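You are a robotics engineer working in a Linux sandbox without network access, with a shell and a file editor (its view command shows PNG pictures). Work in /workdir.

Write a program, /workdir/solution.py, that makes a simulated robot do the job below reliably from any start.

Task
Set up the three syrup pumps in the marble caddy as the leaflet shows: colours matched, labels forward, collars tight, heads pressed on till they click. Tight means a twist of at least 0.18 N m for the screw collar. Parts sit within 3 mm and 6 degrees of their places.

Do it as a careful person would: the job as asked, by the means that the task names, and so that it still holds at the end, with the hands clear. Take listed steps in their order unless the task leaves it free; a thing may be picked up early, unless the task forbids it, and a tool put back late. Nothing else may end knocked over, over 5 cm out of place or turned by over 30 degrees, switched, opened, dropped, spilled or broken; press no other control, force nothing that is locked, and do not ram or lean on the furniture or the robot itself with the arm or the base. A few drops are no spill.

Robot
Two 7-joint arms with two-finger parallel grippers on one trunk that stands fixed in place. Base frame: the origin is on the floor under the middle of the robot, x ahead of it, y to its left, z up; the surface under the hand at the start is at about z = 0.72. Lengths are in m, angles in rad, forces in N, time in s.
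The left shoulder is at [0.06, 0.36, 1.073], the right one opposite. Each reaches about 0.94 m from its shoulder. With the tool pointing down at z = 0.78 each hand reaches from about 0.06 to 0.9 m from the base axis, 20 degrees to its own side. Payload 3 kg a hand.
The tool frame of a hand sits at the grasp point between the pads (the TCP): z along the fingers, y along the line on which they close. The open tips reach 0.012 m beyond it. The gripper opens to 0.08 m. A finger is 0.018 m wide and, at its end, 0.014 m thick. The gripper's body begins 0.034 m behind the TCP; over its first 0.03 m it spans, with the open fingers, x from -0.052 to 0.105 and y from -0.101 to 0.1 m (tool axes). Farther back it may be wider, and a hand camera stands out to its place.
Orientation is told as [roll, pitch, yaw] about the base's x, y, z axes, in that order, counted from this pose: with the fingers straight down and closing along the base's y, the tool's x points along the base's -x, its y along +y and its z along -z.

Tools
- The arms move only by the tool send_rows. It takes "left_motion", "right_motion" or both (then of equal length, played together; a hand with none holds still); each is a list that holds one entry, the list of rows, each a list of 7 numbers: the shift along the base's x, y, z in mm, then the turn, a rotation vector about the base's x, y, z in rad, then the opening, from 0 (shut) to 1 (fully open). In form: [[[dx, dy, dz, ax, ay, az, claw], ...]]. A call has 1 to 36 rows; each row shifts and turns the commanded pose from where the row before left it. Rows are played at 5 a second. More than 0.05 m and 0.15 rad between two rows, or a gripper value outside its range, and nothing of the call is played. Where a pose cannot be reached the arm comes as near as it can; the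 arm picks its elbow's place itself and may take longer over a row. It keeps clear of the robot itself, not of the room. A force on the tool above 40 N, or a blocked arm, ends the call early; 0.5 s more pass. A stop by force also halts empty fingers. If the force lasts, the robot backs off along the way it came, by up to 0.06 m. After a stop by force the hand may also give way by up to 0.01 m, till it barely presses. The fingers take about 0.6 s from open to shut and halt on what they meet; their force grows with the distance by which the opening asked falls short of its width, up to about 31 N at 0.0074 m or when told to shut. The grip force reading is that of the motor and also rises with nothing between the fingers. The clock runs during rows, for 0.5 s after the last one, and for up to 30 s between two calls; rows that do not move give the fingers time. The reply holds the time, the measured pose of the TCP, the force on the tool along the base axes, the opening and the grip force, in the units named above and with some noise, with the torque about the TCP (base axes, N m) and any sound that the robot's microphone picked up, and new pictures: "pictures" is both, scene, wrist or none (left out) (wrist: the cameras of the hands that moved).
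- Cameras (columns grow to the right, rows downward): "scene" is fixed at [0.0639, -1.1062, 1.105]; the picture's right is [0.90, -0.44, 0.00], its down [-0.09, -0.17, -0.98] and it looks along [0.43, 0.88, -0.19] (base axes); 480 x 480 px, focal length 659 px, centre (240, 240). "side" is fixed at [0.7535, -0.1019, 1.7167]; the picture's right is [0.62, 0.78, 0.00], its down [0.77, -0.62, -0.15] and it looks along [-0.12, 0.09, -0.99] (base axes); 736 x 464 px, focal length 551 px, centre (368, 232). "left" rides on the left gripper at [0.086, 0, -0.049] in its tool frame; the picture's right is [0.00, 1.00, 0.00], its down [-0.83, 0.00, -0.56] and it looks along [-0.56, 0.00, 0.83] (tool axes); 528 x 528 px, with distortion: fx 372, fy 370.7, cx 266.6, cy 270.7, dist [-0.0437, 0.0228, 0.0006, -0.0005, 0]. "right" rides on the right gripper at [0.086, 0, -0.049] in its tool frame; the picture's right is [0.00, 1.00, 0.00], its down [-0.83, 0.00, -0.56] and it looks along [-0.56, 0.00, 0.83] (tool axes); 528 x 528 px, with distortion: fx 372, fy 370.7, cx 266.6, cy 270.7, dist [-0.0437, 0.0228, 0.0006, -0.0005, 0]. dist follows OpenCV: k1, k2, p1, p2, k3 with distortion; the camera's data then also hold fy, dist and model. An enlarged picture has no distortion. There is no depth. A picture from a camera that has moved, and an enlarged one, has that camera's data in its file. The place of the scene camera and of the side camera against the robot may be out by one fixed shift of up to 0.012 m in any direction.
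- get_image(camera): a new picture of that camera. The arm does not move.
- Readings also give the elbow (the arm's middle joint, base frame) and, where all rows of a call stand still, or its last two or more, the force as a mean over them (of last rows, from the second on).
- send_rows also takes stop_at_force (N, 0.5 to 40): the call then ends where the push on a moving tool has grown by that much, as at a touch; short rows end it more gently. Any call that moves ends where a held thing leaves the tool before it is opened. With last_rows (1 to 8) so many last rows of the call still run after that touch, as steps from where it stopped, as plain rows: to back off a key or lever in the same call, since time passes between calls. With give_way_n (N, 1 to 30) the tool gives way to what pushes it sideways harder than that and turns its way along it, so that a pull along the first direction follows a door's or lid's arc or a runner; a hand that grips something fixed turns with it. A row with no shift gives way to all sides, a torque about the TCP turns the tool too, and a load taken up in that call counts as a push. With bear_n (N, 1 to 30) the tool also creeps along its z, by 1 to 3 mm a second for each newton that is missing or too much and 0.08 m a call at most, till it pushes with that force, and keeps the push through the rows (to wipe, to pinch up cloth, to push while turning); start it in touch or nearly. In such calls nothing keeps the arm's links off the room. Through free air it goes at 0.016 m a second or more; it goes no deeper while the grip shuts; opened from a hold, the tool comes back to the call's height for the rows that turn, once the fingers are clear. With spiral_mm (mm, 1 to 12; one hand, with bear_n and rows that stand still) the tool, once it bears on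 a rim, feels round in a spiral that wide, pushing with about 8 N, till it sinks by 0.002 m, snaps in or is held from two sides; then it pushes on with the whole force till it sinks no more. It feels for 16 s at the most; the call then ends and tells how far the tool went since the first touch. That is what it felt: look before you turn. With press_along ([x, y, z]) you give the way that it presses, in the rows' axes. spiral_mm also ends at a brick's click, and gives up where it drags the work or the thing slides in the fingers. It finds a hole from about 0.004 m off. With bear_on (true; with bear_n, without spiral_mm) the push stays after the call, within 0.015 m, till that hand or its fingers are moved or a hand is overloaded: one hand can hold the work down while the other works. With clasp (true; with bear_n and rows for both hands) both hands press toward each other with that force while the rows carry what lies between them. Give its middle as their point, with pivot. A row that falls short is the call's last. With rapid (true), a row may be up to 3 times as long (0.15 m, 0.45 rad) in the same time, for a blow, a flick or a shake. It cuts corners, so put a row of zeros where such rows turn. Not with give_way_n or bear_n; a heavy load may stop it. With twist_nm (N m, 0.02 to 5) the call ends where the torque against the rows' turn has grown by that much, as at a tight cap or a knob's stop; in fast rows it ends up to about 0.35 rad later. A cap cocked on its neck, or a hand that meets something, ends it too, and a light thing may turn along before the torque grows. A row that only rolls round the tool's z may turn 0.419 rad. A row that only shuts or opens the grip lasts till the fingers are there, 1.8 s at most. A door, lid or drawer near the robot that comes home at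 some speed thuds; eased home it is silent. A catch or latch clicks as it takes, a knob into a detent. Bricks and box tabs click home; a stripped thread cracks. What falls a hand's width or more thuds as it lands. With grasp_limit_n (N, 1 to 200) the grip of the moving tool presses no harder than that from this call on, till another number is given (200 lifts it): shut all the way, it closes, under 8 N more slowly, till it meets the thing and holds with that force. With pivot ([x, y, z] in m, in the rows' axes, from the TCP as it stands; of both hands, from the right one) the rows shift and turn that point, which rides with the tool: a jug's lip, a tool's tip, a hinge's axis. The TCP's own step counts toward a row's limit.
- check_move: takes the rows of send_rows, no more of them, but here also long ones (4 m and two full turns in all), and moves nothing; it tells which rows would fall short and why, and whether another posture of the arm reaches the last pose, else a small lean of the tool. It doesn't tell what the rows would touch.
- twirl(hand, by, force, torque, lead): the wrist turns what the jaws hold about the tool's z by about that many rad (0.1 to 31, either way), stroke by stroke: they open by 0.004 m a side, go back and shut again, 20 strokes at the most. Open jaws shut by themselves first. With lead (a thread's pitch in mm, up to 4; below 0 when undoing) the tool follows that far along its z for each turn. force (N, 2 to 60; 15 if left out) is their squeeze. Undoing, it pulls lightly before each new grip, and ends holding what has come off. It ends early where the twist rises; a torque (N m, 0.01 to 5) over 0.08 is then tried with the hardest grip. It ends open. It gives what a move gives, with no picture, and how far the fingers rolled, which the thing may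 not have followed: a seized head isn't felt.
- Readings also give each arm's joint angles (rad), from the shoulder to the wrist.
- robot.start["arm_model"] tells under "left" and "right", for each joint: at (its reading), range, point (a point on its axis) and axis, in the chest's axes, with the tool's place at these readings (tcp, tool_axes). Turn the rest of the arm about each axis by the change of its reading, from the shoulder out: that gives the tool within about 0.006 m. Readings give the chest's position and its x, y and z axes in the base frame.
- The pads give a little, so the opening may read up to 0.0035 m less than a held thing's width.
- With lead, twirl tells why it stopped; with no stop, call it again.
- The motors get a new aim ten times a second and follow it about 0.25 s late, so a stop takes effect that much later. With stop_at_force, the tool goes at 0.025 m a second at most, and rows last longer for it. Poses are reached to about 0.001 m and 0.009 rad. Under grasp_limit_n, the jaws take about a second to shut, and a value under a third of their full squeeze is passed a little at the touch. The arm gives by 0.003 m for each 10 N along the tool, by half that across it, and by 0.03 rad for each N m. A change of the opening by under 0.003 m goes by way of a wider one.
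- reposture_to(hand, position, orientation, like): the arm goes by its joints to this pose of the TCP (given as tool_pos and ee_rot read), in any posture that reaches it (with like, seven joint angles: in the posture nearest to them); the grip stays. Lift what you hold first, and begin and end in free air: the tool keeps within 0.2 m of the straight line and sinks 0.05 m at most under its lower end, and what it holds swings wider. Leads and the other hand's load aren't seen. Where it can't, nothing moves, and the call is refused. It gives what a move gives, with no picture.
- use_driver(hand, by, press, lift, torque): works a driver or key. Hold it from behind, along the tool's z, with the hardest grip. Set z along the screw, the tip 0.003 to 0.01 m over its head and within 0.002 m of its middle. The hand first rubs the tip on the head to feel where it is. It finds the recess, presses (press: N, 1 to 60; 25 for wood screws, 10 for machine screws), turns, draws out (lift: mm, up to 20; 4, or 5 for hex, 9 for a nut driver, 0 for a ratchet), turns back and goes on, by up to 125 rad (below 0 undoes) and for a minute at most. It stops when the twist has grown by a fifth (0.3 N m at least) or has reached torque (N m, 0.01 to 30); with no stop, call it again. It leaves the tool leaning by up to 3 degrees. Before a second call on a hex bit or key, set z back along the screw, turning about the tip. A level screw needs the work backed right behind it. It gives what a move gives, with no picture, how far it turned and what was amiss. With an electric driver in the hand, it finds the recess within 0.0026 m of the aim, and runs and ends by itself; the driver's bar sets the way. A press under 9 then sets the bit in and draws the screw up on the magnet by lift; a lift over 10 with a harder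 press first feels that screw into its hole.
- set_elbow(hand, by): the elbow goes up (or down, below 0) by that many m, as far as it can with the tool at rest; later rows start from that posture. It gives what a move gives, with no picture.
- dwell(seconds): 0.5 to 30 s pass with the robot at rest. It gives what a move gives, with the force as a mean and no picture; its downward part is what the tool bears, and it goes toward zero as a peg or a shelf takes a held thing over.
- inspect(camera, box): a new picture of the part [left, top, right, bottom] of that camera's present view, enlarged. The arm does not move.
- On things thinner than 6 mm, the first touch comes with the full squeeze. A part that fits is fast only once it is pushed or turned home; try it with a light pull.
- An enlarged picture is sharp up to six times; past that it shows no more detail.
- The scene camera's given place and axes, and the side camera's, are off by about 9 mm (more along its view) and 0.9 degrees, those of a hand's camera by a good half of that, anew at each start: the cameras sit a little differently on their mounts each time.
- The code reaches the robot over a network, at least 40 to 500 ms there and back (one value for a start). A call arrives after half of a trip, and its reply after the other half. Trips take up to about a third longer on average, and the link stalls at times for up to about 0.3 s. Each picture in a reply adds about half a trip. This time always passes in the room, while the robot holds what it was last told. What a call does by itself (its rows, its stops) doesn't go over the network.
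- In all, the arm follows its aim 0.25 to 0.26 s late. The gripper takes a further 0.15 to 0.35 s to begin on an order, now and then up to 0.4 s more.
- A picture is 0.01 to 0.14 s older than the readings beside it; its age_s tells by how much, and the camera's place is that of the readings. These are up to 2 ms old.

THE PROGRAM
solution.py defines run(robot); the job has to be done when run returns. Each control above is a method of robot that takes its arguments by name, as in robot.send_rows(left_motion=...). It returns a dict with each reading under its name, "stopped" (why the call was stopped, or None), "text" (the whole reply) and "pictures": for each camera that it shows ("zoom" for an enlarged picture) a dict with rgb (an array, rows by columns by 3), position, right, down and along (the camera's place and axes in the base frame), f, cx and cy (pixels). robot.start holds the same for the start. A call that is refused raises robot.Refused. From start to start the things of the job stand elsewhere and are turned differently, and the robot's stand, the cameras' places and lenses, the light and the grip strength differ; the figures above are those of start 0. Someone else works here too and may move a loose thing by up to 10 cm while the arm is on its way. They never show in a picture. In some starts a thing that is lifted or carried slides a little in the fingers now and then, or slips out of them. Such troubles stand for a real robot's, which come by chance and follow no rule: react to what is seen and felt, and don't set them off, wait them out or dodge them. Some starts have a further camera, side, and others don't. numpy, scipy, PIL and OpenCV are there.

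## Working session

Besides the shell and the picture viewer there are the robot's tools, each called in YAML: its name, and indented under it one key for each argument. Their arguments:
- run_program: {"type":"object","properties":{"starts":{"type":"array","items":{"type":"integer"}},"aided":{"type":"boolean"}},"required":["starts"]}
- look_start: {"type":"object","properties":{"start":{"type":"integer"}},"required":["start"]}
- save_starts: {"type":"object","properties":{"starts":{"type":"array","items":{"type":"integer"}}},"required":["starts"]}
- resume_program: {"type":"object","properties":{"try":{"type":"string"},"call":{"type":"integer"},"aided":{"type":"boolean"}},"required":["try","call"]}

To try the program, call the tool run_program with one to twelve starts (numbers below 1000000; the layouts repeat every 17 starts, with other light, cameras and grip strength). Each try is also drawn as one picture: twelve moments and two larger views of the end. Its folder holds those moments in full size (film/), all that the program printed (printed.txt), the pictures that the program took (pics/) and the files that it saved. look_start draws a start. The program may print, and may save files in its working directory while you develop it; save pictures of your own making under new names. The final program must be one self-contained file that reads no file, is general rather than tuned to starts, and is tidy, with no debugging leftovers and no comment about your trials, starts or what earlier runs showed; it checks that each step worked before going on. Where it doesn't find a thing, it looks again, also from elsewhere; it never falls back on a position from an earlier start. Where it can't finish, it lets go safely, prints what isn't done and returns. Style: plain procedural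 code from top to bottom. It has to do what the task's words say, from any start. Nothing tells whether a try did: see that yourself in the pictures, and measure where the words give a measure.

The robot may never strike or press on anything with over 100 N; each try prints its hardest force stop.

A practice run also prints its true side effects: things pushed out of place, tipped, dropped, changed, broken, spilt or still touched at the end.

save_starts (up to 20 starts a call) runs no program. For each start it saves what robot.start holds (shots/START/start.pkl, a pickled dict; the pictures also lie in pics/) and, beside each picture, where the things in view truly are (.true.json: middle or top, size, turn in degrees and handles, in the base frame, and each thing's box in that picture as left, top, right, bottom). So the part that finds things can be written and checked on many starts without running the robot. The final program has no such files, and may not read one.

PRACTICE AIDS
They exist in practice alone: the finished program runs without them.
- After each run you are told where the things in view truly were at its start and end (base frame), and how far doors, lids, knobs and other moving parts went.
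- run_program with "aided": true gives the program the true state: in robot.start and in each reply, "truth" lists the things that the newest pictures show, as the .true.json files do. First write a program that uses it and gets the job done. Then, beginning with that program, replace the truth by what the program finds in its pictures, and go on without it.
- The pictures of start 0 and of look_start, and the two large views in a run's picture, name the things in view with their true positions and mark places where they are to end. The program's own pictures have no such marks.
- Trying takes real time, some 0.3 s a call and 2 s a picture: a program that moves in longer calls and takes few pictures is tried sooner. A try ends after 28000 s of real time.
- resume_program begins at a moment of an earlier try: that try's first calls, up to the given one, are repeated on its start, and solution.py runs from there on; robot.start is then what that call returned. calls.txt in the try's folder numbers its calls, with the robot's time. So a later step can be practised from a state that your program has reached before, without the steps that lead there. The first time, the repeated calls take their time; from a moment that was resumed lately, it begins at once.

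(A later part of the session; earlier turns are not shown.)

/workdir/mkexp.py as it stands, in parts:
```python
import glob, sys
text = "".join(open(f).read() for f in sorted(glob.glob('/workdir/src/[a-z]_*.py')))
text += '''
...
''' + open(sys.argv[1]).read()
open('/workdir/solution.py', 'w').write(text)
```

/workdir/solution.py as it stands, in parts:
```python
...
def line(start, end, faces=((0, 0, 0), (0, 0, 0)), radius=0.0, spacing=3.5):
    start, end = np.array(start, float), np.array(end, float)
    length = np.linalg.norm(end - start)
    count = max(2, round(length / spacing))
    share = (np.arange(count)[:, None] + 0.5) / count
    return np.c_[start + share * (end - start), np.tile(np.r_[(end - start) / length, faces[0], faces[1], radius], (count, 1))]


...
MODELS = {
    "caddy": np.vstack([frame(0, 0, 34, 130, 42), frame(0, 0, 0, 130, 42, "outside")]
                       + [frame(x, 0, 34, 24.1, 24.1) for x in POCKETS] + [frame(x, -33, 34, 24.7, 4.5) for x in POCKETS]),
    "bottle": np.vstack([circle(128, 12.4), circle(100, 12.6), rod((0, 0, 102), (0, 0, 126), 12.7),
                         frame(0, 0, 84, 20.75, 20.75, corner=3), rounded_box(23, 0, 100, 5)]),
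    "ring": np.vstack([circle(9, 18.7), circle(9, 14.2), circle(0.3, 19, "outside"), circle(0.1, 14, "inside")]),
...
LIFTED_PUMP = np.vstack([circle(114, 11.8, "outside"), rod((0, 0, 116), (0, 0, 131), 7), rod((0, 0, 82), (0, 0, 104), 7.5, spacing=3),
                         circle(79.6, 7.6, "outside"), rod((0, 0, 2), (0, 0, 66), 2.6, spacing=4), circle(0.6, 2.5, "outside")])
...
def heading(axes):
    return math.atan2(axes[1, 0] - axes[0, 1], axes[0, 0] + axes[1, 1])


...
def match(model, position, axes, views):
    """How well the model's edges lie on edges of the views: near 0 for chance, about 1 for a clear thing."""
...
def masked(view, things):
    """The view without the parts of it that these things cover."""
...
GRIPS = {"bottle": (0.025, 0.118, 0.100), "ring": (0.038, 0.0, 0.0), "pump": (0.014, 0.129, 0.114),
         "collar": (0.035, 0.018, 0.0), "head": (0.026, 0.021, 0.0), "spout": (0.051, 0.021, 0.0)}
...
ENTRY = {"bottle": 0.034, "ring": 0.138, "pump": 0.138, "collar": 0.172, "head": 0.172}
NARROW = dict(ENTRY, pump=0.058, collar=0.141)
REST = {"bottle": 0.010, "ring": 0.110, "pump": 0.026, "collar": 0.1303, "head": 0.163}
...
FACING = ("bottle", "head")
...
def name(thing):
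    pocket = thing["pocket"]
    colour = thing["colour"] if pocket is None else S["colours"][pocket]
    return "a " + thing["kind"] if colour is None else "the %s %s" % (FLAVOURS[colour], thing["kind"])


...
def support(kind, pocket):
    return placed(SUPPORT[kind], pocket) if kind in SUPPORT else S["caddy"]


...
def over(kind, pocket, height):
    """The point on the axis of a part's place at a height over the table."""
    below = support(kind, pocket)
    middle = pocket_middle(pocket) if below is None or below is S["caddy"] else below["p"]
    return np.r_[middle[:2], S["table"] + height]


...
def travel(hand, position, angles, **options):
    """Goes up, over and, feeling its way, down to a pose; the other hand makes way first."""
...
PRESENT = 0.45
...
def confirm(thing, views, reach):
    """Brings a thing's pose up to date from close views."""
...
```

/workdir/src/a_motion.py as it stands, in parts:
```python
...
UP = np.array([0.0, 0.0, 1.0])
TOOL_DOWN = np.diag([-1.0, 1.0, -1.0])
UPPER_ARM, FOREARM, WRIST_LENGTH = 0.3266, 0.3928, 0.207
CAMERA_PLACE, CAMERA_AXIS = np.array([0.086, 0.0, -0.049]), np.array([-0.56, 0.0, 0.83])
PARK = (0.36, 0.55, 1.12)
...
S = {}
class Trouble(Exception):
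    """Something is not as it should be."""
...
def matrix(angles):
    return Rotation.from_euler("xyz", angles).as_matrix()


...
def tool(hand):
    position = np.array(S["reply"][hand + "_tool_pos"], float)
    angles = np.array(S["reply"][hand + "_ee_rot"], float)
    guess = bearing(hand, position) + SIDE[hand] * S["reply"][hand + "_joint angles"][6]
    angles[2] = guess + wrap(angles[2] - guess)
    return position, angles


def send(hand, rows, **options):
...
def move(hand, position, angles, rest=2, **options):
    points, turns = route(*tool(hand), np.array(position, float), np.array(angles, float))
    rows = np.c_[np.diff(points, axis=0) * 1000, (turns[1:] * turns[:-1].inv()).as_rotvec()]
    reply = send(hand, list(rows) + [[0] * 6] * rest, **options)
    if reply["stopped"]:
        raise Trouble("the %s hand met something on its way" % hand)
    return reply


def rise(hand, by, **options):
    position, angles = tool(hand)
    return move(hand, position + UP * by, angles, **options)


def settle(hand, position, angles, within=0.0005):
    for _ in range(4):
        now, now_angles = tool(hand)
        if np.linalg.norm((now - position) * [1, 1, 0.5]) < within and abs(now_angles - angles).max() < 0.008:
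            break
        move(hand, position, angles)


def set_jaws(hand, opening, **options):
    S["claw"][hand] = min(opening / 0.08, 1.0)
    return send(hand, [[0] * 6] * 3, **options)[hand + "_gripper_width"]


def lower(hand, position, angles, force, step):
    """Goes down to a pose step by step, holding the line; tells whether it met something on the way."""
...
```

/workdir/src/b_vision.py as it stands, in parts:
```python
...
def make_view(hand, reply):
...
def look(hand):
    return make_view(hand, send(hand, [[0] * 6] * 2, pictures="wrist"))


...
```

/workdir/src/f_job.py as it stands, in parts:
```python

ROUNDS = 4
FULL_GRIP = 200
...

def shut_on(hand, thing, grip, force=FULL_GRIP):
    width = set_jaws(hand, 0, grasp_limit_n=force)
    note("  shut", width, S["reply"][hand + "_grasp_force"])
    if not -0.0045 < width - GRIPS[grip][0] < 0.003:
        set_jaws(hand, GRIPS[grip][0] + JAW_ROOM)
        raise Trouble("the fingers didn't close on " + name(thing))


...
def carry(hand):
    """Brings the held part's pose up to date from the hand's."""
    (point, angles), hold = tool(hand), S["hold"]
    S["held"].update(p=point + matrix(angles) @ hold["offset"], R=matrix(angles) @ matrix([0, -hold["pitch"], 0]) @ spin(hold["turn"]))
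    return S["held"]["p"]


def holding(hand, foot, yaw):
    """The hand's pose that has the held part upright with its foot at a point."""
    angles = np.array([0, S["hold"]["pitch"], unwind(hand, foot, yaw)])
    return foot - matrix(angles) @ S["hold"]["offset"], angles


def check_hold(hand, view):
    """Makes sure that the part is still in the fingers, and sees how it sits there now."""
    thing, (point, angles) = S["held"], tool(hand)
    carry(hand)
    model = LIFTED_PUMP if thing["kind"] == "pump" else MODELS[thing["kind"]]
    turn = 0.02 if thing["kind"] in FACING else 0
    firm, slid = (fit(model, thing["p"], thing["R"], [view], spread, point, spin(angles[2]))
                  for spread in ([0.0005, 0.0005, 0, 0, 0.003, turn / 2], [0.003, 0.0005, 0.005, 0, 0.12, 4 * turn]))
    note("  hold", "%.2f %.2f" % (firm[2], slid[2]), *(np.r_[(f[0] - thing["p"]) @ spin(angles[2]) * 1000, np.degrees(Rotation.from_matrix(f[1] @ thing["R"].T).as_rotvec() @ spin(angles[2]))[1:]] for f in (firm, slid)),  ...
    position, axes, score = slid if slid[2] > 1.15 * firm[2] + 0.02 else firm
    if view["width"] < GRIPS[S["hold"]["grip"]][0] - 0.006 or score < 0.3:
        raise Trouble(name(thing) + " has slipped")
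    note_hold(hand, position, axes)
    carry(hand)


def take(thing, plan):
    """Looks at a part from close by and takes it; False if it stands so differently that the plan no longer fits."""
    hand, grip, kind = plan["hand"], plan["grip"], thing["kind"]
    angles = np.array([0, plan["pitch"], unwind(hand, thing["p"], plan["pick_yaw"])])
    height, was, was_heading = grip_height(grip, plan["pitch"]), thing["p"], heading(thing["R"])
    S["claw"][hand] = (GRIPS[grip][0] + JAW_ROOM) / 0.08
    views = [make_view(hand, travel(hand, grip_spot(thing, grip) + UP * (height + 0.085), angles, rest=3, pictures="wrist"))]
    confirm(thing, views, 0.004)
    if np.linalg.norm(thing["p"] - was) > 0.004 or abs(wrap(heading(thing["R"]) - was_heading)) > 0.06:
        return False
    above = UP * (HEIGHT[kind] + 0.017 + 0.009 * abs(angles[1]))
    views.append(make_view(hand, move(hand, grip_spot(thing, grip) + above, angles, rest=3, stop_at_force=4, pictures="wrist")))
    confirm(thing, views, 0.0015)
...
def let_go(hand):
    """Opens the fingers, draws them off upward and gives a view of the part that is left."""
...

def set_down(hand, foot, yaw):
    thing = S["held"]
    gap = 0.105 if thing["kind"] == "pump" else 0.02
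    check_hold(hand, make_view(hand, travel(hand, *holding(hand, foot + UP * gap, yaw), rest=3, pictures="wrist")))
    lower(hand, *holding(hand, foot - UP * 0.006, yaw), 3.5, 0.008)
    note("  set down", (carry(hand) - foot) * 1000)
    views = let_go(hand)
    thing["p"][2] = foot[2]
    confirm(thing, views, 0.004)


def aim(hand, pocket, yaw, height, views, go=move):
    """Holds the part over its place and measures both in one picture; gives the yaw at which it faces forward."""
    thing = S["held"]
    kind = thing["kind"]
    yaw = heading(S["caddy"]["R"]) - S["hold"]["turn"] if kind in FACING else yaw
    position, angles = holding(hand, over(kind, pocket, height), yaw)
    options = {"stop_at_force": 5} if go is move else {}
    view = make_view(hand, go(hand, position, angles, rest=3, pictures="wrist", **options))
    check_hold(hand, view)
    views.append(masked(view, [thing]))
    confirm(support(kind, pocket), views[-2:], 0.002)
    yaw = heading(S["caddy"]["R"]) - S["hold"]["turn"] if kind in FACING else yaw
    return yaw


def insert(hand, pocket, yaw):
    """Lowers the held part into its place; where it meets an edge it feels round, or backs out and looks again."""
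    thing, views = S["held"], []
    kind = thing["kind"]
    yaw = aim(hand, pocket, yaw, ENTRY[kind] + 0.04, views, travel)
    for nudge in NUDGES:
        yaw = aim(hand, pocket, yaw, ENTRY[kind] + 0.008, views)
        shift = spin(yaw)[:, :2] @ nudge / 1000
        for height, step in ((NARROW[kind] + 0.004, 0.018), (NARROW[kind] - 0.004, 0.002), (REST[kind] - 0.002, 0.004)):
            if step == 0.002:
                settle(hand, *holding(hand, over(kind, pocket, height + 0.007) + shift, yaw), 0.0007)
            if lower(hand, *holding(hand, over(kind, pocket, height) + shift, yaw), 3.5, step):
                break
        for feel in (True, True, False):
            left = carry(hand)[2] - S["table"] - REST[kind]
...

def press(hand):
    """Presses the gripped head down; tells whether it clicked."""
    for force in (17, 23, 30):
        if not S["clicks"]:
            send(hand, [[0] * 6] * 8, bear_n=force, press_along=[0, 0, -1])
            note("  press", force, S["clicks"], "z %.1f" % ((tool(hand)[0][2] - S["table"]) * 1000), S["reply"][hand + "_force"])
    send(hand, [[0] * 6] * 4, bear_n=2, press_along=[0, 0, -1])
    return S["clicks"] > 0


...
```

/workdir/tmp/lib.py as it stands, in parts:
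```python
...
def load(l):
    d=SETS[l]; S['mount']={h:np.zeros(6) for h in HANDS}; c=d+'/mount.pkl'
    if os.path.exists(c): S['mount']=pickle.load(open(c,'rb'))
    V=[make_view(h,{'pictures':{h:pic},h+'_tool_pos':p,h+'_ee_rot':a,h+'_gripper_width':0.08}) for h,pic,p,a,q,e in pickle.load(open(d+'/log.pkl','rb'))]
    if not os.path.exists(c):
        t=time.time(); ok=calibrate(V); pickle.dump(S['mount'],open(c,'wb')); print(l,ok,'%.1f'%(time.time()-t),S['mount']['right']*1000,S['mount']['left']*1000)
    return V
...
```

```bash
cd /workdir && python - <<'EOF'
p='src/f_job.py'; s=open(p).read()
def swap(start, end, new):
    global s
    a=s.index(start); b=s.index(end, a); s=s[:a]+new+s[b:]
swap('ROUNDS = 4','def shut_on','''ROUNDS = 6
FULL_GRIP = 200
PITCH_OF_THREAD = 0.003
TWIST = 0.25
SLEEVES = ("ring", "collar", "head")
STILL = [[0] * 6]
DOWNWARD = [0, 0, -1]


''')
swap('def check_hold','def take(','''def check_hold(hand, view):
    """Makes sure that the part is still in the fingers and sees whether it has slid down in them; gives how well it shows."""
    thing = S["held"]
    if view["width"] < GRIPS[S["hold"]["grip"]][0] - 0.006:
        raise Trouble(name(thing) + " has slipped out of the fingers")
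    model, foot = LIFTED_PUMP if thing["kind"] == "pump" else MODELS[thing["kind"]], carry(hand)
    slides, across = np.arange(-0.008, 0.0151, 0.0005), view["tool"][1][:, 1]
    scores = np.array([max(match(model, foot - UP * slide + across * side, thing["R"], [view]) for side in (-0.0004, 0, 0.0004))
                       for slide in slides])
    firm = scores[abs(slides) < 0.0011].max()
    note("  hold %.1f %.2f %.2f" % (slides[scores.argmax()] * 1000, scores.max(), firm), view["width"], keep=(thing["kind"], foot - UP * slides[scores.argmax()], thing["R"], view))
    if scores.max() > max(1.2 * firm, PRESENT):
        note("  SLID")
        S["hold"]["offset"] -= matrix(tool(hand)[1]).T @ UP * slides[scores.argmax()]
        carry(hand)
    return scores.max()


def hover(hand, foot, yaw, go):
    """Brings the held part to a point, makes sure that it sits in the fingers as it should and gives the view."""
    options = {"stop_at_force": 5} if go is move else {}
    view = make_view(hand, go(hand, *holding(hand, foot, yaw), rest=3, pictures="wrist", **options))
    if check_hold(hand, view) < 0.35:
        raise Trouble(name(S["held"]) + " has shifted in the fingers")
    return view


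''')
swap('def set_down','def press(','''def set_down(hand, foot, yaw):
    thing = S["held"]
    travel(hand, *holding(hand, foot + UP * (0.105 if thing["kind"] == "pump" else 0.02), yaw))
    check_hold(hand, look(hand))
    lower(hand, *holding(hand, foot - UP * 0.006, yaw), 3.5, 0.008)
    note("  set down", (carry(hand) - foot) * 1000)
    views = let_go(hand)
    thing["p"][2] = foot[2]
    confirm(thing, views, 0.004)


def aim(hand, pocket, yaw):
    """Holds the part over its place and measures that from two heights; gives the yaw at which the part faces forward."""
    thing, views = S["held"], []
    kind = thing["kind"]
    for gap, go in ((0.04, travel), (0.011, move)):
        yaw = heading(S["caddy"]["R"]) - S["hold"]["turn"] if kind in FACING else yaw
        views.append(masked(hover(hand, over(kind, pocket, ENTRY[kind] + gap), yaw, go), [thing]))
        confirm(support(kind, pocket), views, 0.002)
    return heading(S["caddy"]["R"]) - S["hold"]["turn"] if kind in FACING else yaw


def descend(hand, pocket, yaw, shift):
    """Lowers the held part along the axis of its place, slowly where the fit gets narrow, till it meets something."""
    kind = S["held"]["kind"]
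    for height, step in ((NARROW[kind] + 0.004, 0.018), (REST[kind] - 0.006, 0.003)):
        position, angles = holding(hand, over(kind, pocket, height) + shift, yaw)
        settle(hand, np.r_[position[:2], tool(hand)[0][2]], angles, 0.0004)
        if lower(hand, position, angles, 3.5, step):
            return


def is_seated(hand):
    note("  left %.1f" % ((carry(hand)[2] - S["table"] - REST[S["held"]["kind"]]) * 1000))
    return carry(hand)[2] < S["table"] + REST[S["held"]["kind"]] + 0.0025


def feel_edge(hand):
    """Presses the held part on what it has met; gives the way from its axis to the spot where it touches."""
    readings = [send(hand, STILL * 3, bear_n=7, press_along=DOWNWARD, bear_on=True)] + [call("dwell", seconds=0.5) for _ in range(3)]
    force, torque = (np.mean([reading[hand + key] for reading in readings], 0) for key in ("_force", "_ft_torque"))
    torque -= np.cross(carry(hand) - tool(hand)[0], force)
    way = np.cross(UP, torque)
    note("  edge", way / 7 * 1000, force)
    return way / (np.linalg.norm(way) + 1e-6)


def insert(hand, pocket, yaw):
    """Lowers the held part into its place; where it lands on an edge it steps off that edge, or backs out and looks again."""
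    thing = S["held"]
    kind = thing["kind"]
    for _ in range(3):
        yaw, shift = aim(hand, pocket, yaw), np.zeros(3)
        for _ in range(7):
            descend(hand, pocket, yaw, shift)
            note("  insert", shift[:2] * 1000, (carry(hand) - over(kind, pocket, 0))[:2] * 1000)
            if is_seated(hand):
                return
            check_hold(hand, look(hand))
            if is_seated(hand):
                return
            shift += feel_edge(hand) * (0.0007 if kind in SLEEVES else -0.001)
            if is_seated(hand):
                return
            point, angles = tool(hand)
            settle(hand, point + UP * 0.002, angles, 0.0007)
        rise(hand, S["table"] + ENTRY[kind] + 0.02 - carry(hand)[2], rest=1, stop_at_force=15)
    raise Trouble(name(thing) + " doesn't go into its place")


''')
s=s.replace('[[0] * 6] * 8, bear_n=force, press_along=[0, 0, -1]','STILL * 8, bear_n=force, press_along=DOWNWARD').replace('[[0] * 6] * 4, bear_n=2, press_along=[0, 0, -1]','STILL * 4, bear_n=2, press_along=DOWNWARD')
s=s.replace('STILL = [[0] * 6]\n','')
open(p,'w').write(s)
p='src/a_motion.py'; s=open(p).read()
s=s.replace('list(rows) + [[0] * 6] * rest','list(rows) + STILL * rest').replace('[[0] * 6] * 3','STILL * 3').replace('TOOL_DOWN = np.diag([-1.0, 1.0, -1.0])\n','TOOL_DOWN = np.diag([-1.0, 1.0, -1.0])\nSTILL = [[0] * 6]\n')
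open(p,'w').write(s)
p='src/b_vision.py'; s=open(p).read()
s=s.replace('[[0] * 6] * 2','STILL * 2'); open(p,'w').write(s)
EOF
cat > src/debug.py <<'EOF'


import base64, pickle, time, traceback, zlib
np.set_printoptions(precision=3, suppress=True, linewidth=250)
LIMIT = 7000
RESUME = None
OUT, KEPT, T0, CALLS, SNAPS = open("out.txt", "w"), [], time.time(), [0], {}


def note(*items, keep=None):
    if keep:
        kind, position, axes, view = keep
        KEPT.append((kind, position, axes, {k: v for k, v in view.items() if k not in ("log", "field")}))
        items += ("#%d" % (len(KEPT) - 1),)
    print("%4.0f %4d" % (S["reply"]["t"], CALLS[0]), *items, file=OUT, flush=True)


def snapshot():
    SNAPS[CALLS[0]] = zlib.compress(pickle.dumps({k: v for k, v in S.items() if k not in ("robot", "reply")}))


plain_call, plain_run, plain_transfer, plain_tighten, plain_stock, plain_recover = call, run, transfer, tighten, take_stock, recover


def call(name, **arguments):
    CALLS[0] += 1
    if time.time() - T0 > LIMIT:
        raise SystemError("out of practice time")
    reply = plain_call(name, **arguments)
    if reply.get("heard") or (reply["stopped"] and "changed by as much" not in reply["stopped"] and "torque grew" not in reply["stopped"]):
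        note("    reply:", reply["stopped"], reply.get("heard"))
    return reply


def transfer(*a):
    snapshot()
    plain_transfer(*a)


def tighten(*a):
    snapshot()
    plain_tighten(*a)


def take_stock():
    if RESUME and CALLS[0] == 0:
        S.update(pickle.loads(zlib.decompress(base64.b64decode(RESUME))))
    else:
        snapshot()
        plain_stock()


def recover():
    snapshot()
    if S["hand"]:
        view = look(S["hand"])
        note("  scene", view["width"], tool(S["hand"]), keep=("caddy", np.zeros(3), np.eye(3), view))
    plain_recover()


def run(robot):
    try:
        plain_run(robot)
    except Exception:
        traceback.print_exc(file=OUT)
    note("END real %.0f s cpu %.0f" % (time.time() - T0, time.process_time()), sum(bool(t.get("done")) for t in S["things"]), "done")
    pickle.dump(KEPT, open("kept.pkl", "wb"))
    pickle.dump(SNAPS, open("snaps.pkl", "wb"))
EOF
cat > build.py <<'EOF'
import base64, glob, pickle, sys
text = "".join(open(f).read() for f in sorted(glob.glob('/workdir/src/[a-z]_*.py')))
if 'final' in sys.argv:
    text = "".join(line for line in text.splitlines(True) if not line.strip().startswith('note('))
else:
    text += open('/workdir/src/debug.py').read()
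    if 'resume' in sys.argv:
        snaps = pickle.load(open('/workdir/runs/%s/snaps.pkl' % sys.argv[2], 'rb'))
        text = text.replace('RESUME = None', 'RESUME = %r' % base64.b64encode(snaps[int(sys.argv[3])]).decode())
open('/workdir/solution.py', 'w').write(text)
print(len(text.splitlines()), 'lines')
EOF
python build.py; python -m pyflakes solution.py 2>/dev/null; grep -n "NUDGES\|note_hold" src/*.py; df -h /workdir | tail -1; du -sh runs/019_start36
```

```text
1496 lines
src/f_job.py:19:def note_hold(hand, position, axes):
src/f_job.py:93:    note_hold(hand, centred, thing["R"])
/dev/vda        252G  4.1G   78G   6% /
142M	runs/019_start36
```

```bash
cd /workdir && python - <<'EOF'
p='src/f_job.py'; s=open(p).read()
s=s.replace('''            settle(hand, point + UP * 0.002, angles, 0.0007)
''','''            settle(hand, point + UP * 0.002, angles, 0.0007)
            note("  lifted", (tool(hand)[0] - point) * 1000, S["reply"][hand + "_force"])
''')
open(p,'w').write(s)
EOF
python build.py; (sleep 900; top -b -n 1 | head -20 > /workdir/tmp/top.txt) > /dev/null 2>&1 &
```

```text
1497 lines
```

run_program:
  starts: [48,49,50,52,59,61,62]

```text
start 48: the program ran to its end; ended at 1747 s after 728 calls; force stops 0; side effects: none; picture: runs/024_start48/film.png
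truly, at the start (base frame, m): marble syrup caddy middle [0.655, -0.055, 0.737], turned -90.0 degrees; square chocolate bottle middle [0.558, 0.049, 0.784], turned 16.0 degrees; brown neck ring middle [0.386, -0.329, 0.724], turned -154.0 degrees; syrup pump middle [0.604, 0.173, 0.801], turned -89.0 degrees; square caramel bottle middle [0.757, -0.052, 0.784], turned 28.0 degrees; orange neck ring middle [0.418, 0.055, 0.724], turned -79.0 degrees; syrup pump middle [0.669, 0.174, 0.801], turned -89.0 degrees; square vanilla bottle middle [0.766, 0.044, 0.784], turned -67.0 degrees; yellow neck ring middle [0.468, 0.133, 0.724], turned 132.0 degrees; syrup pump middle [0.734, 0.175, 0.801], turned -89.0 degrees; screw collar middle [0.551, -0.252, 0.729], turned -73.0 degrees; pump head middle [0.597, -0.328, 0.732], turned 165.0 degrees; screw collar middle [0.774, -0.149, 0.729], turned 91.0 degrees; pump head middle [0.487, -0.175, 0.732], turned -167.0 degrees; screw collar middle [0.576, -0.056, 0.729], turned 47.0 degrees; pump head middle [0.692, -0.336, 0.732], turned -52.0 degrees
truly, at the end (base frame, m): marble syrup caddy middle [0.655, -0.055, 0.737], turned -90.0 degrees; square chocolate bottle middle [0.655, 0.03, 0.794], turned -93.0 degrees; brown neck ring middle [0.655, 0.03, 0.834], turned -126.0 degrees; syrup pump middle [0.655, -0.139, 0.819], turned -121.0 degrees; square caramel bottle middle [0.655, -0.055, 0.794], turned -92.0 degrees; orange neck ring middle [0.655, -0.055, 0.834], turned -106.0 degrees; syrup pump middle [0.655, 0.031, 0.819], turned -132.0 degrees; square vanilla bottle middle [0.655, -0.14, 0.794], turned -92.0 degrees; yellow neck ring middle [0.655, -0.139, 0.834], turned 131.0 degrees; syrup pump middle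 [0.655, -0.055, 0.819], turned -138.0 degrees; screw collar middle [0.655, 0.03, 0.853], turned -92.0 degrees; pump head middle [0.642, -0.055, 0.89], turned -91.0 degrees; screw collar middle [0.655, -0.055, 0.853], turned 75.0 degrees; pump head middle [0.642, 0.031, 0.89], turned -90.0 degrees; screw collar middle [0.655, -0.14, 0.853], turned 88.0 degrees; pump head middle [0.642, -0.139, 0.89], turned -90.0 degrees
a head isn't where it was

start 49: the program ran to its end; ended at 1368 s after 654 calls; force stops 0; side effects: none; picture: runs/024_start49/film.png
truly, at the start (base frame, m): marble syrup caddy middle [0.619, -0.014, 0.737], turned -92.0 degrees; square chocolate bottle middle [0.73, 0.031, 0.784], turned 96.0 degrees; brown neck ring middle [0.471, 0.184, 0.724], turned 91.0 degrees; syrup pump middle [0.552, 0.252, 0.801], turned -92.0 degrees; square caramel bottle middle [0.737, -0.036, 0.784], turned 171.0 degrees; orange neck ring middle [0.745, -0.125, 0.724], turned 137.0 degrees; syrup pump middle [0.617, 0.25, 0.801], turned -92.0 degrees; square vanilla bottle middle [0.43, 0.0, 0.784], turned -90.0 degrees; yellow neck ring middle [0.524, 0.044, 0.724], turned 24.0 degrees; syrup pump middle [0.682, 0.247, 0.801], turned -92.0 degrees; screw collar middle [0.672, -0.183, 0.729], turned 17.0 degrees; pump head middle [0.362, -0.054, 0.732], turned -90.0 degrees; screw collar middle [0.765, -0.211, 0.729], turned -157.0 degrees; pump head middle [0.505, -0.172, 0.732], turned 13.0 degrees; screw collar middle [0.605, -0.215, 0.729], turned -90.0 degrees; pump head middle [0.852, -0.299, 0.732], turned 60.0 degrees
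truly, at the end (base frame, m): marble syrup caddy middle [0.619, -0.014, 0.737], turned -92.0 degrees; square chocolate bottle middle [0.622, 0.071, 0.794], turned -94.0 degrees; brown neck ring middle [0.622, 0.071, 0.834], turned 12.0 degrees; syrup pump middle [0.616, -0.098, 0.819], turned -147.0 degrees; square caramel bottle middle [0.619, -0.014, 0.794], turned -94.0 degrees; orange neck ring middle [0.619, -0.014, 0.834], turned 168.0 degrees; syrup pump middle [0.622, 0.072, 0.819], turned -111.0 degrees; square vanilla bottle middle [0.616, -0.098, 0.794], turned -94.0 degrees; yellow neck ring middle [0.616, -0.098, 0.834], turned 115.0 degrees; syrup pump middle [0.619, -0.014, 0.819], turned -158.0 degrees; screw collar middle [0.619, -0.014, 0.853], turned -23.0 degrees; pump head middle [0.61, 0.072, 0.89], turned -92.0 degrees; screw collar middle [0.622, 0.071, 0.853], turned -100.0 degrees; pump head middle [0.604, -0.098, 0.89], turned -92.0 degrees; screw collar middle [0.616, -0.098, 0.853], turned -135.0 degrees; pump head middle [0.607, -0.014, 0.89], turned -88.0 degrees

start 50: the program ran to its end; ended at 1507 s after 747 calls; force stops 0; side effects: none; picture: runs/024_start50/film.png
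truly, at the start (base frame, m): marble syrup caddy middle [0.635, -0.077, 0.737], turned -87.0 degrees; square chocolate bottle middle [0.461, -0.165, 0.784], turned 10.0 degrees; brown neck ring middle [0.745, -0.17, 0.724], turned 16.0 degrees; syrup pump middle [0.642, 0.198, 0.801], turned -88.0 degrees; square caramel bottle middle [0.491, 0.114, 0.784], turned 92.0 degrees; orange neck ring middle [0.533, -0.264, 0.724], turned -63.0 degrees; syrup pump middle [0.707, 0.201, 0.801], turned -88.0 degrees; square vanilla bottle middle [0.436, 0.003, 0.784], turned 122.0 degrees; yellow neck ring middle [0.375, 0.088, 0.724], turned 147.0 degrees; syrup pump middle [0.772, 0.203, 0.801], turned -88.0 degrees; screw collar middle [0.597, -0.288, 0.729], turned -91.0 degrees; pump head middle [0.736, -0.253, 0.732], turned -52.0 degrees; screw collar middle [0.545, -0.152, 0.729], turned -78.0 degrees; pump head middle [0.422, -0.286, 0.732], turned -131.0 degrees; screw collar middle [0.769, -0.005, 0.729], turned 68.0 degrees; pump head middle [0.554, -0.352, 0.732], turned 80.0 degrees
truly, at the end (base frame, m): marble syrup caddy middle [0.635, -0.077, 0.737], turned -87.0 degrees; square chocolate bottle middle [0.631, 0.007, 0.794], turned -89.0 degrees; brown neck ring middle [0.631, 0.007, 0.834], turned -42.0 degrees; syrup pump middle [0.636, -0.078, 0.819], turned -135.0 degrees; square caramel bottle middle [0.636, -0.078, 0.794], turned -88.0 degrees; orange neck ring middle [0.636, -0.078, 0.834], turned -25.0 degrees; syrup pump middle [0.639, -0.162, 0.819], turned -118.0 degrees; square vanilla bottle middle [0.64, -0.163, 0.794], turned -88.0 degrees; yellow neck ring middle [0.64, -0.162, 0.834], turned 110.0 degrees; syrup pump middle [0.631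, 0.008, 0.819], turned -143.0 degrees; screw collar middle [0.64, -0.163, 0.853], turned -91.0 degrees; pump head middle [0.618, 0.007, 0.89], turned -87.0 degrees; screw collar middle [0.636, -0.078, 0.853], turned -30.0 degrees; pump head middle [0.627, -0.162, 0.89], turned -87.0 degrees; screw collar middle [0.631, 0.007, 0.853], turned -89.0 degrees; pump head middle [0.623, -0.078, 0.89], turned -89.0 degrees

start 52: the program ran to its end; ended at 2065 s after 874 calls; force stops 0; side effects: none; picture: runs/024_start52/film.png
truly, at the start (base frame, m): marble syrup caddy middle [0.703, 0.087, 0.737], turned -93.0 degrees; square chocolate bottle middle [0.447, 0.307, 0.784], turned 15.0 degrees; brown neck ring middle [0.831, 0.022, 0.724], turned -159.0 degrees; syrup pump middle [0.558, 0.288, 0.801], turned -77.0 degrees; square caramel bottle middle [0.612, 0.108, 0.784], turned 12.0 degrees; orange neck ring middle [0.853, 0.109, 0.724], turned 18.0 degrees; syrup pump middle [0.621, 0.303, 0.801], turned -77.0 degrees; square vanilla bottle middle [0.82, 0.189, 0.784], turned -165.0 degrees; yellow neck ring middle [0.524, -0.065, 0.724], turned 41.0 degrees; syrup pump middle [0.684, 0.318, 0.801], turned -77.0 degrees; screw collar middle [0.661, -0.102, 0.729], turned 116.0 degrees; pump head middle [0.603, 0.014, 0.732], turned 22.0 degrees; screw collar middle [0.794, 0.083, 0.729], turned -99.0 degrees; pump head middle [0.448, -0.063, 0.732], turned 43.0 degrees; screw collar middle [0.743, -0.121, 0.729], turned 149.0 degrees; pump head middle [0.849, -0.147, 0.732], turned 50.0 degrees
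truly, at the end (base frame, m): marble syrup caddy middle [0.704, 0.087, 0.737], turned -93.0 degrees; square chocolate bottle middle [0.709, 0.172, 0.794], turned -96.0 degrees; brown neck ring middle [0.709, 0.172, 0.834], turned 167.0 degrees; syrup pump middle [0.709, 0.172, 0.819], turned -95.0 degrees; square caramel bottle middle [0.704, 0.087, 0.794], turned -95.0 degrees; orange neck ring middle [0.704, 0.087, 0.834], turned 172.0 degrees; syrup pump middle [0.703, 0.088, 0.819], turned -128.0 degrees; square vanilla bottle middle [0.699, 0.002, 0.794], turned -94.0 degrees; yellow neck ring middle [0.699, 0.002, 0.834], turned 84.0 degrees; syrup pump middle [0.699, 0.002, 0.819], turned -131.0 degrees; screw collar middle [0.709, 0.172, 0.853], turned 3.0 degrees; pump head middle [0.691, 0.088, 0.89], turned -93.0 degrees; screw collar middle [0.704, 0.087, 0.853], turned 11.0 degrees; pump head middle [0.686, 0.002, 0.89], turned -90.0 degrees; screw collar middle [0.699, 0.002, 0.853], turned 102.0 degrees; pump head middle [0.697, 0.173, 0.89], turned -95.0 degrees
the left hand met something on its way
the left hand met something on its way

start 59: the program ran to its end; ended at 1421 s after 655 calls; force stops 1, the hardest at 40 N; side effects: none; picture: runs/024_start59/film.png
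truly, at the start (base frame, m): marble syrup caddy middle [0.629, -0.034, 0.737], turned -94.0 degrees; square chocolate bottle middle [0.764, 0.027, 0.784], turned -132.0 degrees; brown neck ring middle [0.52, -0.012, 0.724], turned -66.0 degrees; syrup pump middle [0.497, 0.197, 0.801], turned -91.0 degrees; square caramel bottle middle [0.395, -0.016, 0.784], turned -69.0 degrees; orange neck ring middle [0.63, -0.259, 0.724], turned -22.0 degrees; syrup pump middle [0.562, 0.196, 0.801], turned -91.0 degrees; square vanilla bottle middle [0.408, 0.122, 0.784], turned 117.0 degrees; yellow neck ring middle [0.75, -0.146, 0.724], turned -160.0 degrees; syrup pump middle [0.627, 0.196, 0.801], turned -91.0 degrees; screw collar middle [0.522, -0.197, 0.729], turned 86.0 degrees; pump head middle [0.447, -0.304, 0.732], turned 60.0 degrees; screw collar middle [0.599, -0.345, 0.729], turned 105.0 degrees; pump head middle [0.75, -0.284, 0.732], turned 165.0 degrees; screw collar middle [0.715, -0.353, 0.729], turned 12.0 degrees; pump head middle [0.434, -0.106, 0.732], turned -11.0 degrees
truly, at the end (base frame, m): marble syrup caddy middle [0.629, -0.034, 0.737], turned -94.0 degrees; square chocolate bottle middle [0.635, 0.051, 0.794], turned -96.0 degrees; brown neck ring middle [0.635, 0.051, 0.834], turned 22.0 degrees; syrup pump middle [0.625, -0.118, 0.819], turned -142.0 degrees; square caramel bottle middle [0.629, -0.034, 0.794], turned -96.0 degrees; orange neck ring middle [0.629, -0.034, 0.834], turned -5.0 degrees; syrup pump middle [0.63, -0.034, 0.819], turned -130.0 degrees; square vanilla bottle middle [0.624, -0.119, 0.794], turned -96.0 degrees; yellow neck ring middle [0.624, -0.118, 0.834], turned -122.0 degrees; syrup pump middle [0.635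, 0.051, 0.819], turned -122.0 degrees; screw collar middle [0.624, -0.119, 0.853], turned 48.0 degrees; pump head middle [0.617, -0.033, 0.89], turned -94.0 degrees; screw collar middle [0.629, -0.034, 0.853], turned -142.0 degrees; pump head middle [0.623, 0.052, 0.89], turned -94.0 degrees; screw collar middle [0.635, 0.051, 0.853], turned 146.0 degrees; pump head middle [0.612, -0.118, 0.89], turned -93.0 degrees

start 61: the program ran to its end; ended at 2296 s after 1192 calls; force stops 0; side effects: none; picture: runs/024_start61/film.png
truly, at the start (base frame, m): marble syrup caddy middle [0.658, -0.061, 0.737], turned -81.0 degrees; square chocolate bottle middle [0.815, 0.003, 0.784], turned -32.0 degrees; brown neck ring middle [0.806, -0.326, 0.724], turned 175.0 degrees; syrup pump middle [0.624, 0.203, 0.801], turned -90.0 degrees; square caramel bottle middle [0.45, 0.073, 0.784], turned 5.0 degrees; orange neck ring middle [0.519, 0.056, 0.724], turned 53.0 degrees; syrup pump middle [0.689, 0.203, 0.801], turned -90.0 degrees; square vanilla bottle middle [0.622, 0.125, 0.784], turned -115.0 degrees; yellow neck ring middle [0.748, -0.252, 0.724], turned -48.0 degrees; syrup pump middle [0.754, 0.204, 0.801], turned -90.0 degrees; screw collar middle [0.604, -0.259, 0.729], turned -14.0 degrees; pump head middle [0.601, -0.344, 0.732], turned -15.0 degrees; screw collar middle [0.528, -0.137, 0.729], turned -176.0 degrees; pump head middle [0.829, -0.259, 0.732], turned 39.0 degrees; screw collar middle [0.817, 0.115, 0.729], turned 73.0 degrees; pump head middle [0.778, -0.117, 0.732], turned 163.0 degrees
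truly, at the end (base frame, m): marble syrup caddy middle [0.658, -0.061, 0.737], turned -81.0 degrees; square chocolate bottle middle [0.645, 0.023, 0.794], turned -83.0 degrees; brown neck ring middle [0.644, 0.024, 0.834], turned -137.0 degrees; syrup pump middle [0.645, 0.023, 0.819], turned -132.0 degrees; square caramel bottle middle [0.658, -0.061, 0.794], turned -81.0 degrees; orange neck ring middle [0.659, -0.061, 0.834], turned 98.0 degrees; syrup pump middle [0.671, -0.145, 0.819], turned -107.0 degrees; square vanilla bottle middle [0.671, -0.145, 0.794], turned -84.0 degrees; yellow neck ring middle [0.67, -0.145, 0.834], turned -115.0 degrees; syrup pump middle [0.659, -0.061, 0.819], turned -110.0 degrees; screw collar middle [0.671, -0.145, 0.853], turned -18.0 degrees; pump head middle [0.601, -0.344, 0.732], turned -15.0 degrees; screw collar middle [0.528, -0.137, 0.729], turned -176.0 degrees; pump head middle [0.829, -0.259, 0.732], turned 39.0 degrees; screw collar middle [0.645, 0.023, 0.853], turned -19.0 degrees; pump head middle [0.414, -0.261, 0.732], turned 162.0 degrees
the fingers didn't close on a collar
the fingers didn't close on a collar
the fingers didn't close on a collar
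the fingers didn't close on a collar
the fingers didn't close on a collar
the fingers didn't close on a collar
not done: the collar in pocket 2
not done: the head in pocket 1
not done: the head in pocket 2
not done: the head in pocket 3

start 62: the program ran to its end; ended at 1608 s after 764 calls; force stops 0; side effects: none; picture: runs/024_start62/film.png
truly, at the start (base frame, m): marble syrup caddy middle [0.683, -0.069, 0.737], turned -88.0 degrees; square chocolate bottle middle [0.752, 0.123, 0.784], turned 143.0 degrees; brown neck ring middle [0.657, 0.123, 0.724], turned -1.0 degrees; syrup pump middle [0.63, 0.203, 0.801], turned -90.0 degrees; square caramel bottle middle [0.78, -0.003, 0.784], turned -2.0 degrees; orange neck ring middle [0.535, -0.276, 0.724], turned 163.0 degrees; syrup pump middle [0.695, 0.203, 0.801], turned -90.0 degrees; square vanilla bottle middle [0.823, -0.081, 0.784], turned -134.0 degrees; yellow neck ring middle [0.58, -0.025, 0.724], turned 1.0 degrees; syrup pump middle [0.76, 0.203, 0.801], turned -90.0 degrees; screw collar middle [0.655, -0.308, 0.729], turned -5.0 degrees; pump head middle [0.827, -0.159, 0.732], turned 37.0 degrees; screw collar middle [0.441, -0.039, 0.729], turned -80.0 degrees; pump head middle [0.57, -0.342, 0.732], turned -70.0 degrees; screw collar middle [0.827, -0.328, 0.729], turned 76.0 degrees; pump head middle [0.778, -0.254, 0.732], turned 13.0 degrees
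truly, at the end (base frame, m): marble syrup caddy middle [0.683, -0.069, 0.737], turned -89.0 degrees; square chocolate bottle middle [0.681, 0.016, 0.794], turned -91.0 degrees; brown neck ring middle [0.681, 0.016, 0.834], turned -19.0 degrees; syrup pump middle [0.686, -0.154, 0.819], turned -128.0 degrees; square caramel bottle middle [0.683, -0.069, 0.794], turned -90.0 degrees; orange neck ring middle [0.683, -0.069, 0.834], turned 155.0 degrees; syrup pump middle [0.683, -0.069, 0.819], turned -123.0 degrees; square vanilla bottle middle [0.686, -0.154, 0.794], turned -91.0 degrees; yellow neck ring middle [0.686, -0.154, 0.834], turned 84.0 degrees; syrup pump middle [0.681, 0.016, 0.819], turned -128.0 degrees; screw collar middle [0.686, -0.154, 0.853], turned 107.0 degrees; pump head middle [0.671, -0.07, 0.89], turned -88.0 degrees; screw collar middle [0.681, 0.016, 0.853], turned -78.0 degrees; pump head middle [0.668, 0.016, 0.89], turned -88.0 degrees; screw collar middle [0.683, -0.069, 0.853], turned -159.0 degrees; pump head middle [0.673, -0.155, 0.89], turned -87.0 degrees
a collar isn't where it was
```

```bash
cd /workdir; cat tmp/top.txt | head -16; for s in 48 49 50 52 59 61 62; do echo "== $s"; grep -h "TROUBLE\|reply\|END\|SLID" runs/024_start$s/out.txt | cut -c1-200; done
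```

```text
top - 23:37:35 up  6:27,  0 users,  load average: 1.21, 2.38, 2.16
Tasks: 99 total, 2 running, 97 sleep, 0 d-sleep, 0 stopped, 0 zombie
%Cpu(s): 53.5 us,  4.7 sy,  0.0 ni, 39.5 id,  0.0 wa,  0.0 hi,  0.0 si,  2.3 st 
MiB Mem :   3987.3 total,    830.4 free,   3080.7 used,    338.4 buff/cache     
MiB Swap:      0.0 total,      0.0 free,      0.0 used.    906.5 avail Mem 

  PID USER      PR  NI    VIRT    RES    SHR S  %CPU  %MEM     TIME+ COMMAND
13655 agent     20   0  851300 439816  62464 R  97.7  10.8   3:15.10 python3.13
    1 root      10 -10   76932  20696   9904 S   9.8   0.5   2:54.38 process_a+
  441 root      20   0   25248  19016   5028 S   4.9   0.5   3:43.11 python3.13
13452 root      20   0       0      0      0 I   4.9   0.0   0:08.51 kdamond.0
13687 agent     20   0   19728  16180   8756 S   4.9   0.4   0:03.03 python3.13
    2 root      20   0       0      0      0 S   0.0   0.0   0:00.00 kthreadd
    3 root      20   0       0      0      0 S   0.0   0.0   0:00.00 pool_work+
    4 root       0 -20       0      0      0 I   0.0   0.0   0:00.00 kworker/R+
    5 root       0 -20       0      0      0 I   0.0   0.0   0:00.00 kworker/R+
== 48
1373  601     reply: None snap
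1403  608 TROUBLE a head isn't where it was
1677  700     reply: None snap
1731  723     reply: None snap
1746  728 END real 2386 s cpu 215 15 done
== 49
1214  590     reply: None snap
1274  619     reply: None snap
1349  648     reply: None snap
1368  654 END real 2037 s cpu 165 15 done
== 50
1370  679     reply: None snap
1426  708     reply: None snap
1491  742     reply: None snap
1507  747 END real 2271 s cpu 156 15 done
== 52
 380  133     reply: stopped in row 8 (left hand): the held thing left the tool; the commanded pose is now the measured one None
 380  133 TROUBLE the left hand met something on its way
 698  260   SLID
 701  261 TROUBLE the left hand met something on its way
1861  794     reply: None snap
1919  819     reply: None snap
2050  869     reply: None snap
2064  874 END real 2844 s cpu 385 15 done
== 59
 258   88   SLID
 361  148     reply: stopped in row 3 (right hand): the force on the tool passed its limit at 40 N (the readings are from after the stop); the commanded pose is now the measured one None
1289  596     reply: None snap
1346  623     reply: None snap
1405  650     reply: None snap
1420  655 END real 2103 s cpu 153 15 done
== 61
1170  607 TROUBLE the fingers didn't close on a collar
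1393  723 TROUBLE the fingers didn't close on a collar
1618  840 TROUBLE the fingers didn't close on a collar
1841  956 TROUBLE the fingers didn't close on a collar
2063 1072 TROUBLE the fingers didn't close on a collar
2286 1188 TROUBLE the fingers didn't close on a collar
2296 1192 END real 2914 s cpu 412 11 done
== 62
1118  559 TROUBLE a collar isn't where it was
1481  703     reply: None snap
1536  728     reply: None snap
1595  759     reply: None snap
1608  764 END real 2356 s cpu 234 15 done
```

```bash
cd /workdir && grep -n -m1 -B22 -A3 "TROUBLE" runs/024_start61/out.txt | cut -c1-230
```

```text
263-1036  506   shut 0.0341 40.2
264-1040  507   stroke 4.25 None [-0.065 -0.884 15.626] [-1.1, 0.0, 2.9] [-0.15, -0.11, 0.06]
265-1049  511   shut 0.0342 40.8
266-1053  512   stroke 6.37 None [-0.132 -0.042 16.943] [-0.9, 1.9, 1.6] [0.31, 0.1, -0.04]
267-1060  515   shut 0.0337 41.5
268-1064  516   stroke 8.49 None [-0.266 -0.421 16.454] [-2.2, -1.1, 2.0] [0.01, 0.11, -0.01]
269-1073  520   shut 0.0343 41.0
270-1077  521   stroke 10.61 None [-0.233 -0.011 17.169] [-0.6, -0.4, 0.5] [-0.04, 0.04, -0.03]
271-1085  525   shut 0.0336 40.8
272-1089  526   stroke 12.73 None [-0.017 -0.205 16.981] [0.7, -3.2, 3.7] [-0.25, -0.1, 0.13]
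273-1097  530   shut 0.0339 41.0
274-1098  531   stroke 12.79 stopped in row 2 (left hand): the torque grew by the amount asked; the commanded pose is now the measured one [-0.308 -0.203 17.394] [-0.2, 0.1, -0.6] [0.03, -0.04, 0.03]
275-1102  534   shut 0.0339 40.9
276-1104  535   stroke 12.89 stopped in row 5 (left hand): the torque grew by the amount asked; the commanded pose is now the measured one [ 0.046 -0.001 17.62 ] [0.6, 1.2, 0.1] [-0.03, -0.05, 0.02]
277-1109  537   seated 1.02 [-0.01   0.013  0.329]
278-1109  537   confirm the chocolate collar 1.03 1.03 [0.645 0.023 0.844] shift [0.081 0.011 0.   ] 0.0 #93
279-1109  537 transfer a collar [ 0.529 -0.138  0.72 ] {'cost': -0.12, 'hand': 'left', 'pitch': 0.0, 'grip': 'collar', 'pick_yaw': 5.93, 'place_yaw': 4.36, 'pocket': 1}
280-1114  540   travel left [ 0.529 -0.138  0.823] [ 0.     0.    -0.349] z 0.922 miss [49.394 69.043 96.415] [ 0.002 -0.003 -0.055] [2.857, -1.408, -1.59, 1.611, -1.412, 1.545, 0.92]
281-1114  540   confirm a collar 1.42 1.42 [ 0.529 -0.137  0.72 ] shift [-0.408  0.854  0.   ] 0.0 #94
282-1115  541   confirm a collar 1.50 1.41 [ 0.529 -0.137  0.72 ] shift [ 0.081 -0.176  0.   ] 0.0 #95
283-1163  601   down False [ 31.821  52.764 171.215]
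284-1168  606   shut 0.0 31.9
285:1170  607 TROUBLE the fingers didn't close on a collar
286-1171  608   scene 0.0513 (array([ 0.561, -0.085,  0.895]), array([-0.03 , -0.026, -0.298])) #96
287-1180  611   travel left [0.36 0.55 1.12] [0. 0. 0.] z 1.120 miss [0.9 0.8 0.5] [ 0.003 -0.001 -0.005] [0.911, -1.428, -0.895, 2.44, -0.944, 1.866, 0.349]
288-1184  612   travel right [ 0.46  -0.305  1.08 ] [0.  0.4 0. ] z 1.080 miss [0.5 1.  0.6] [-0.002  0.     0.   ] [-1.93, 0.372, 2.145, 2.208, -0.194, 1.538, 0.354]
```

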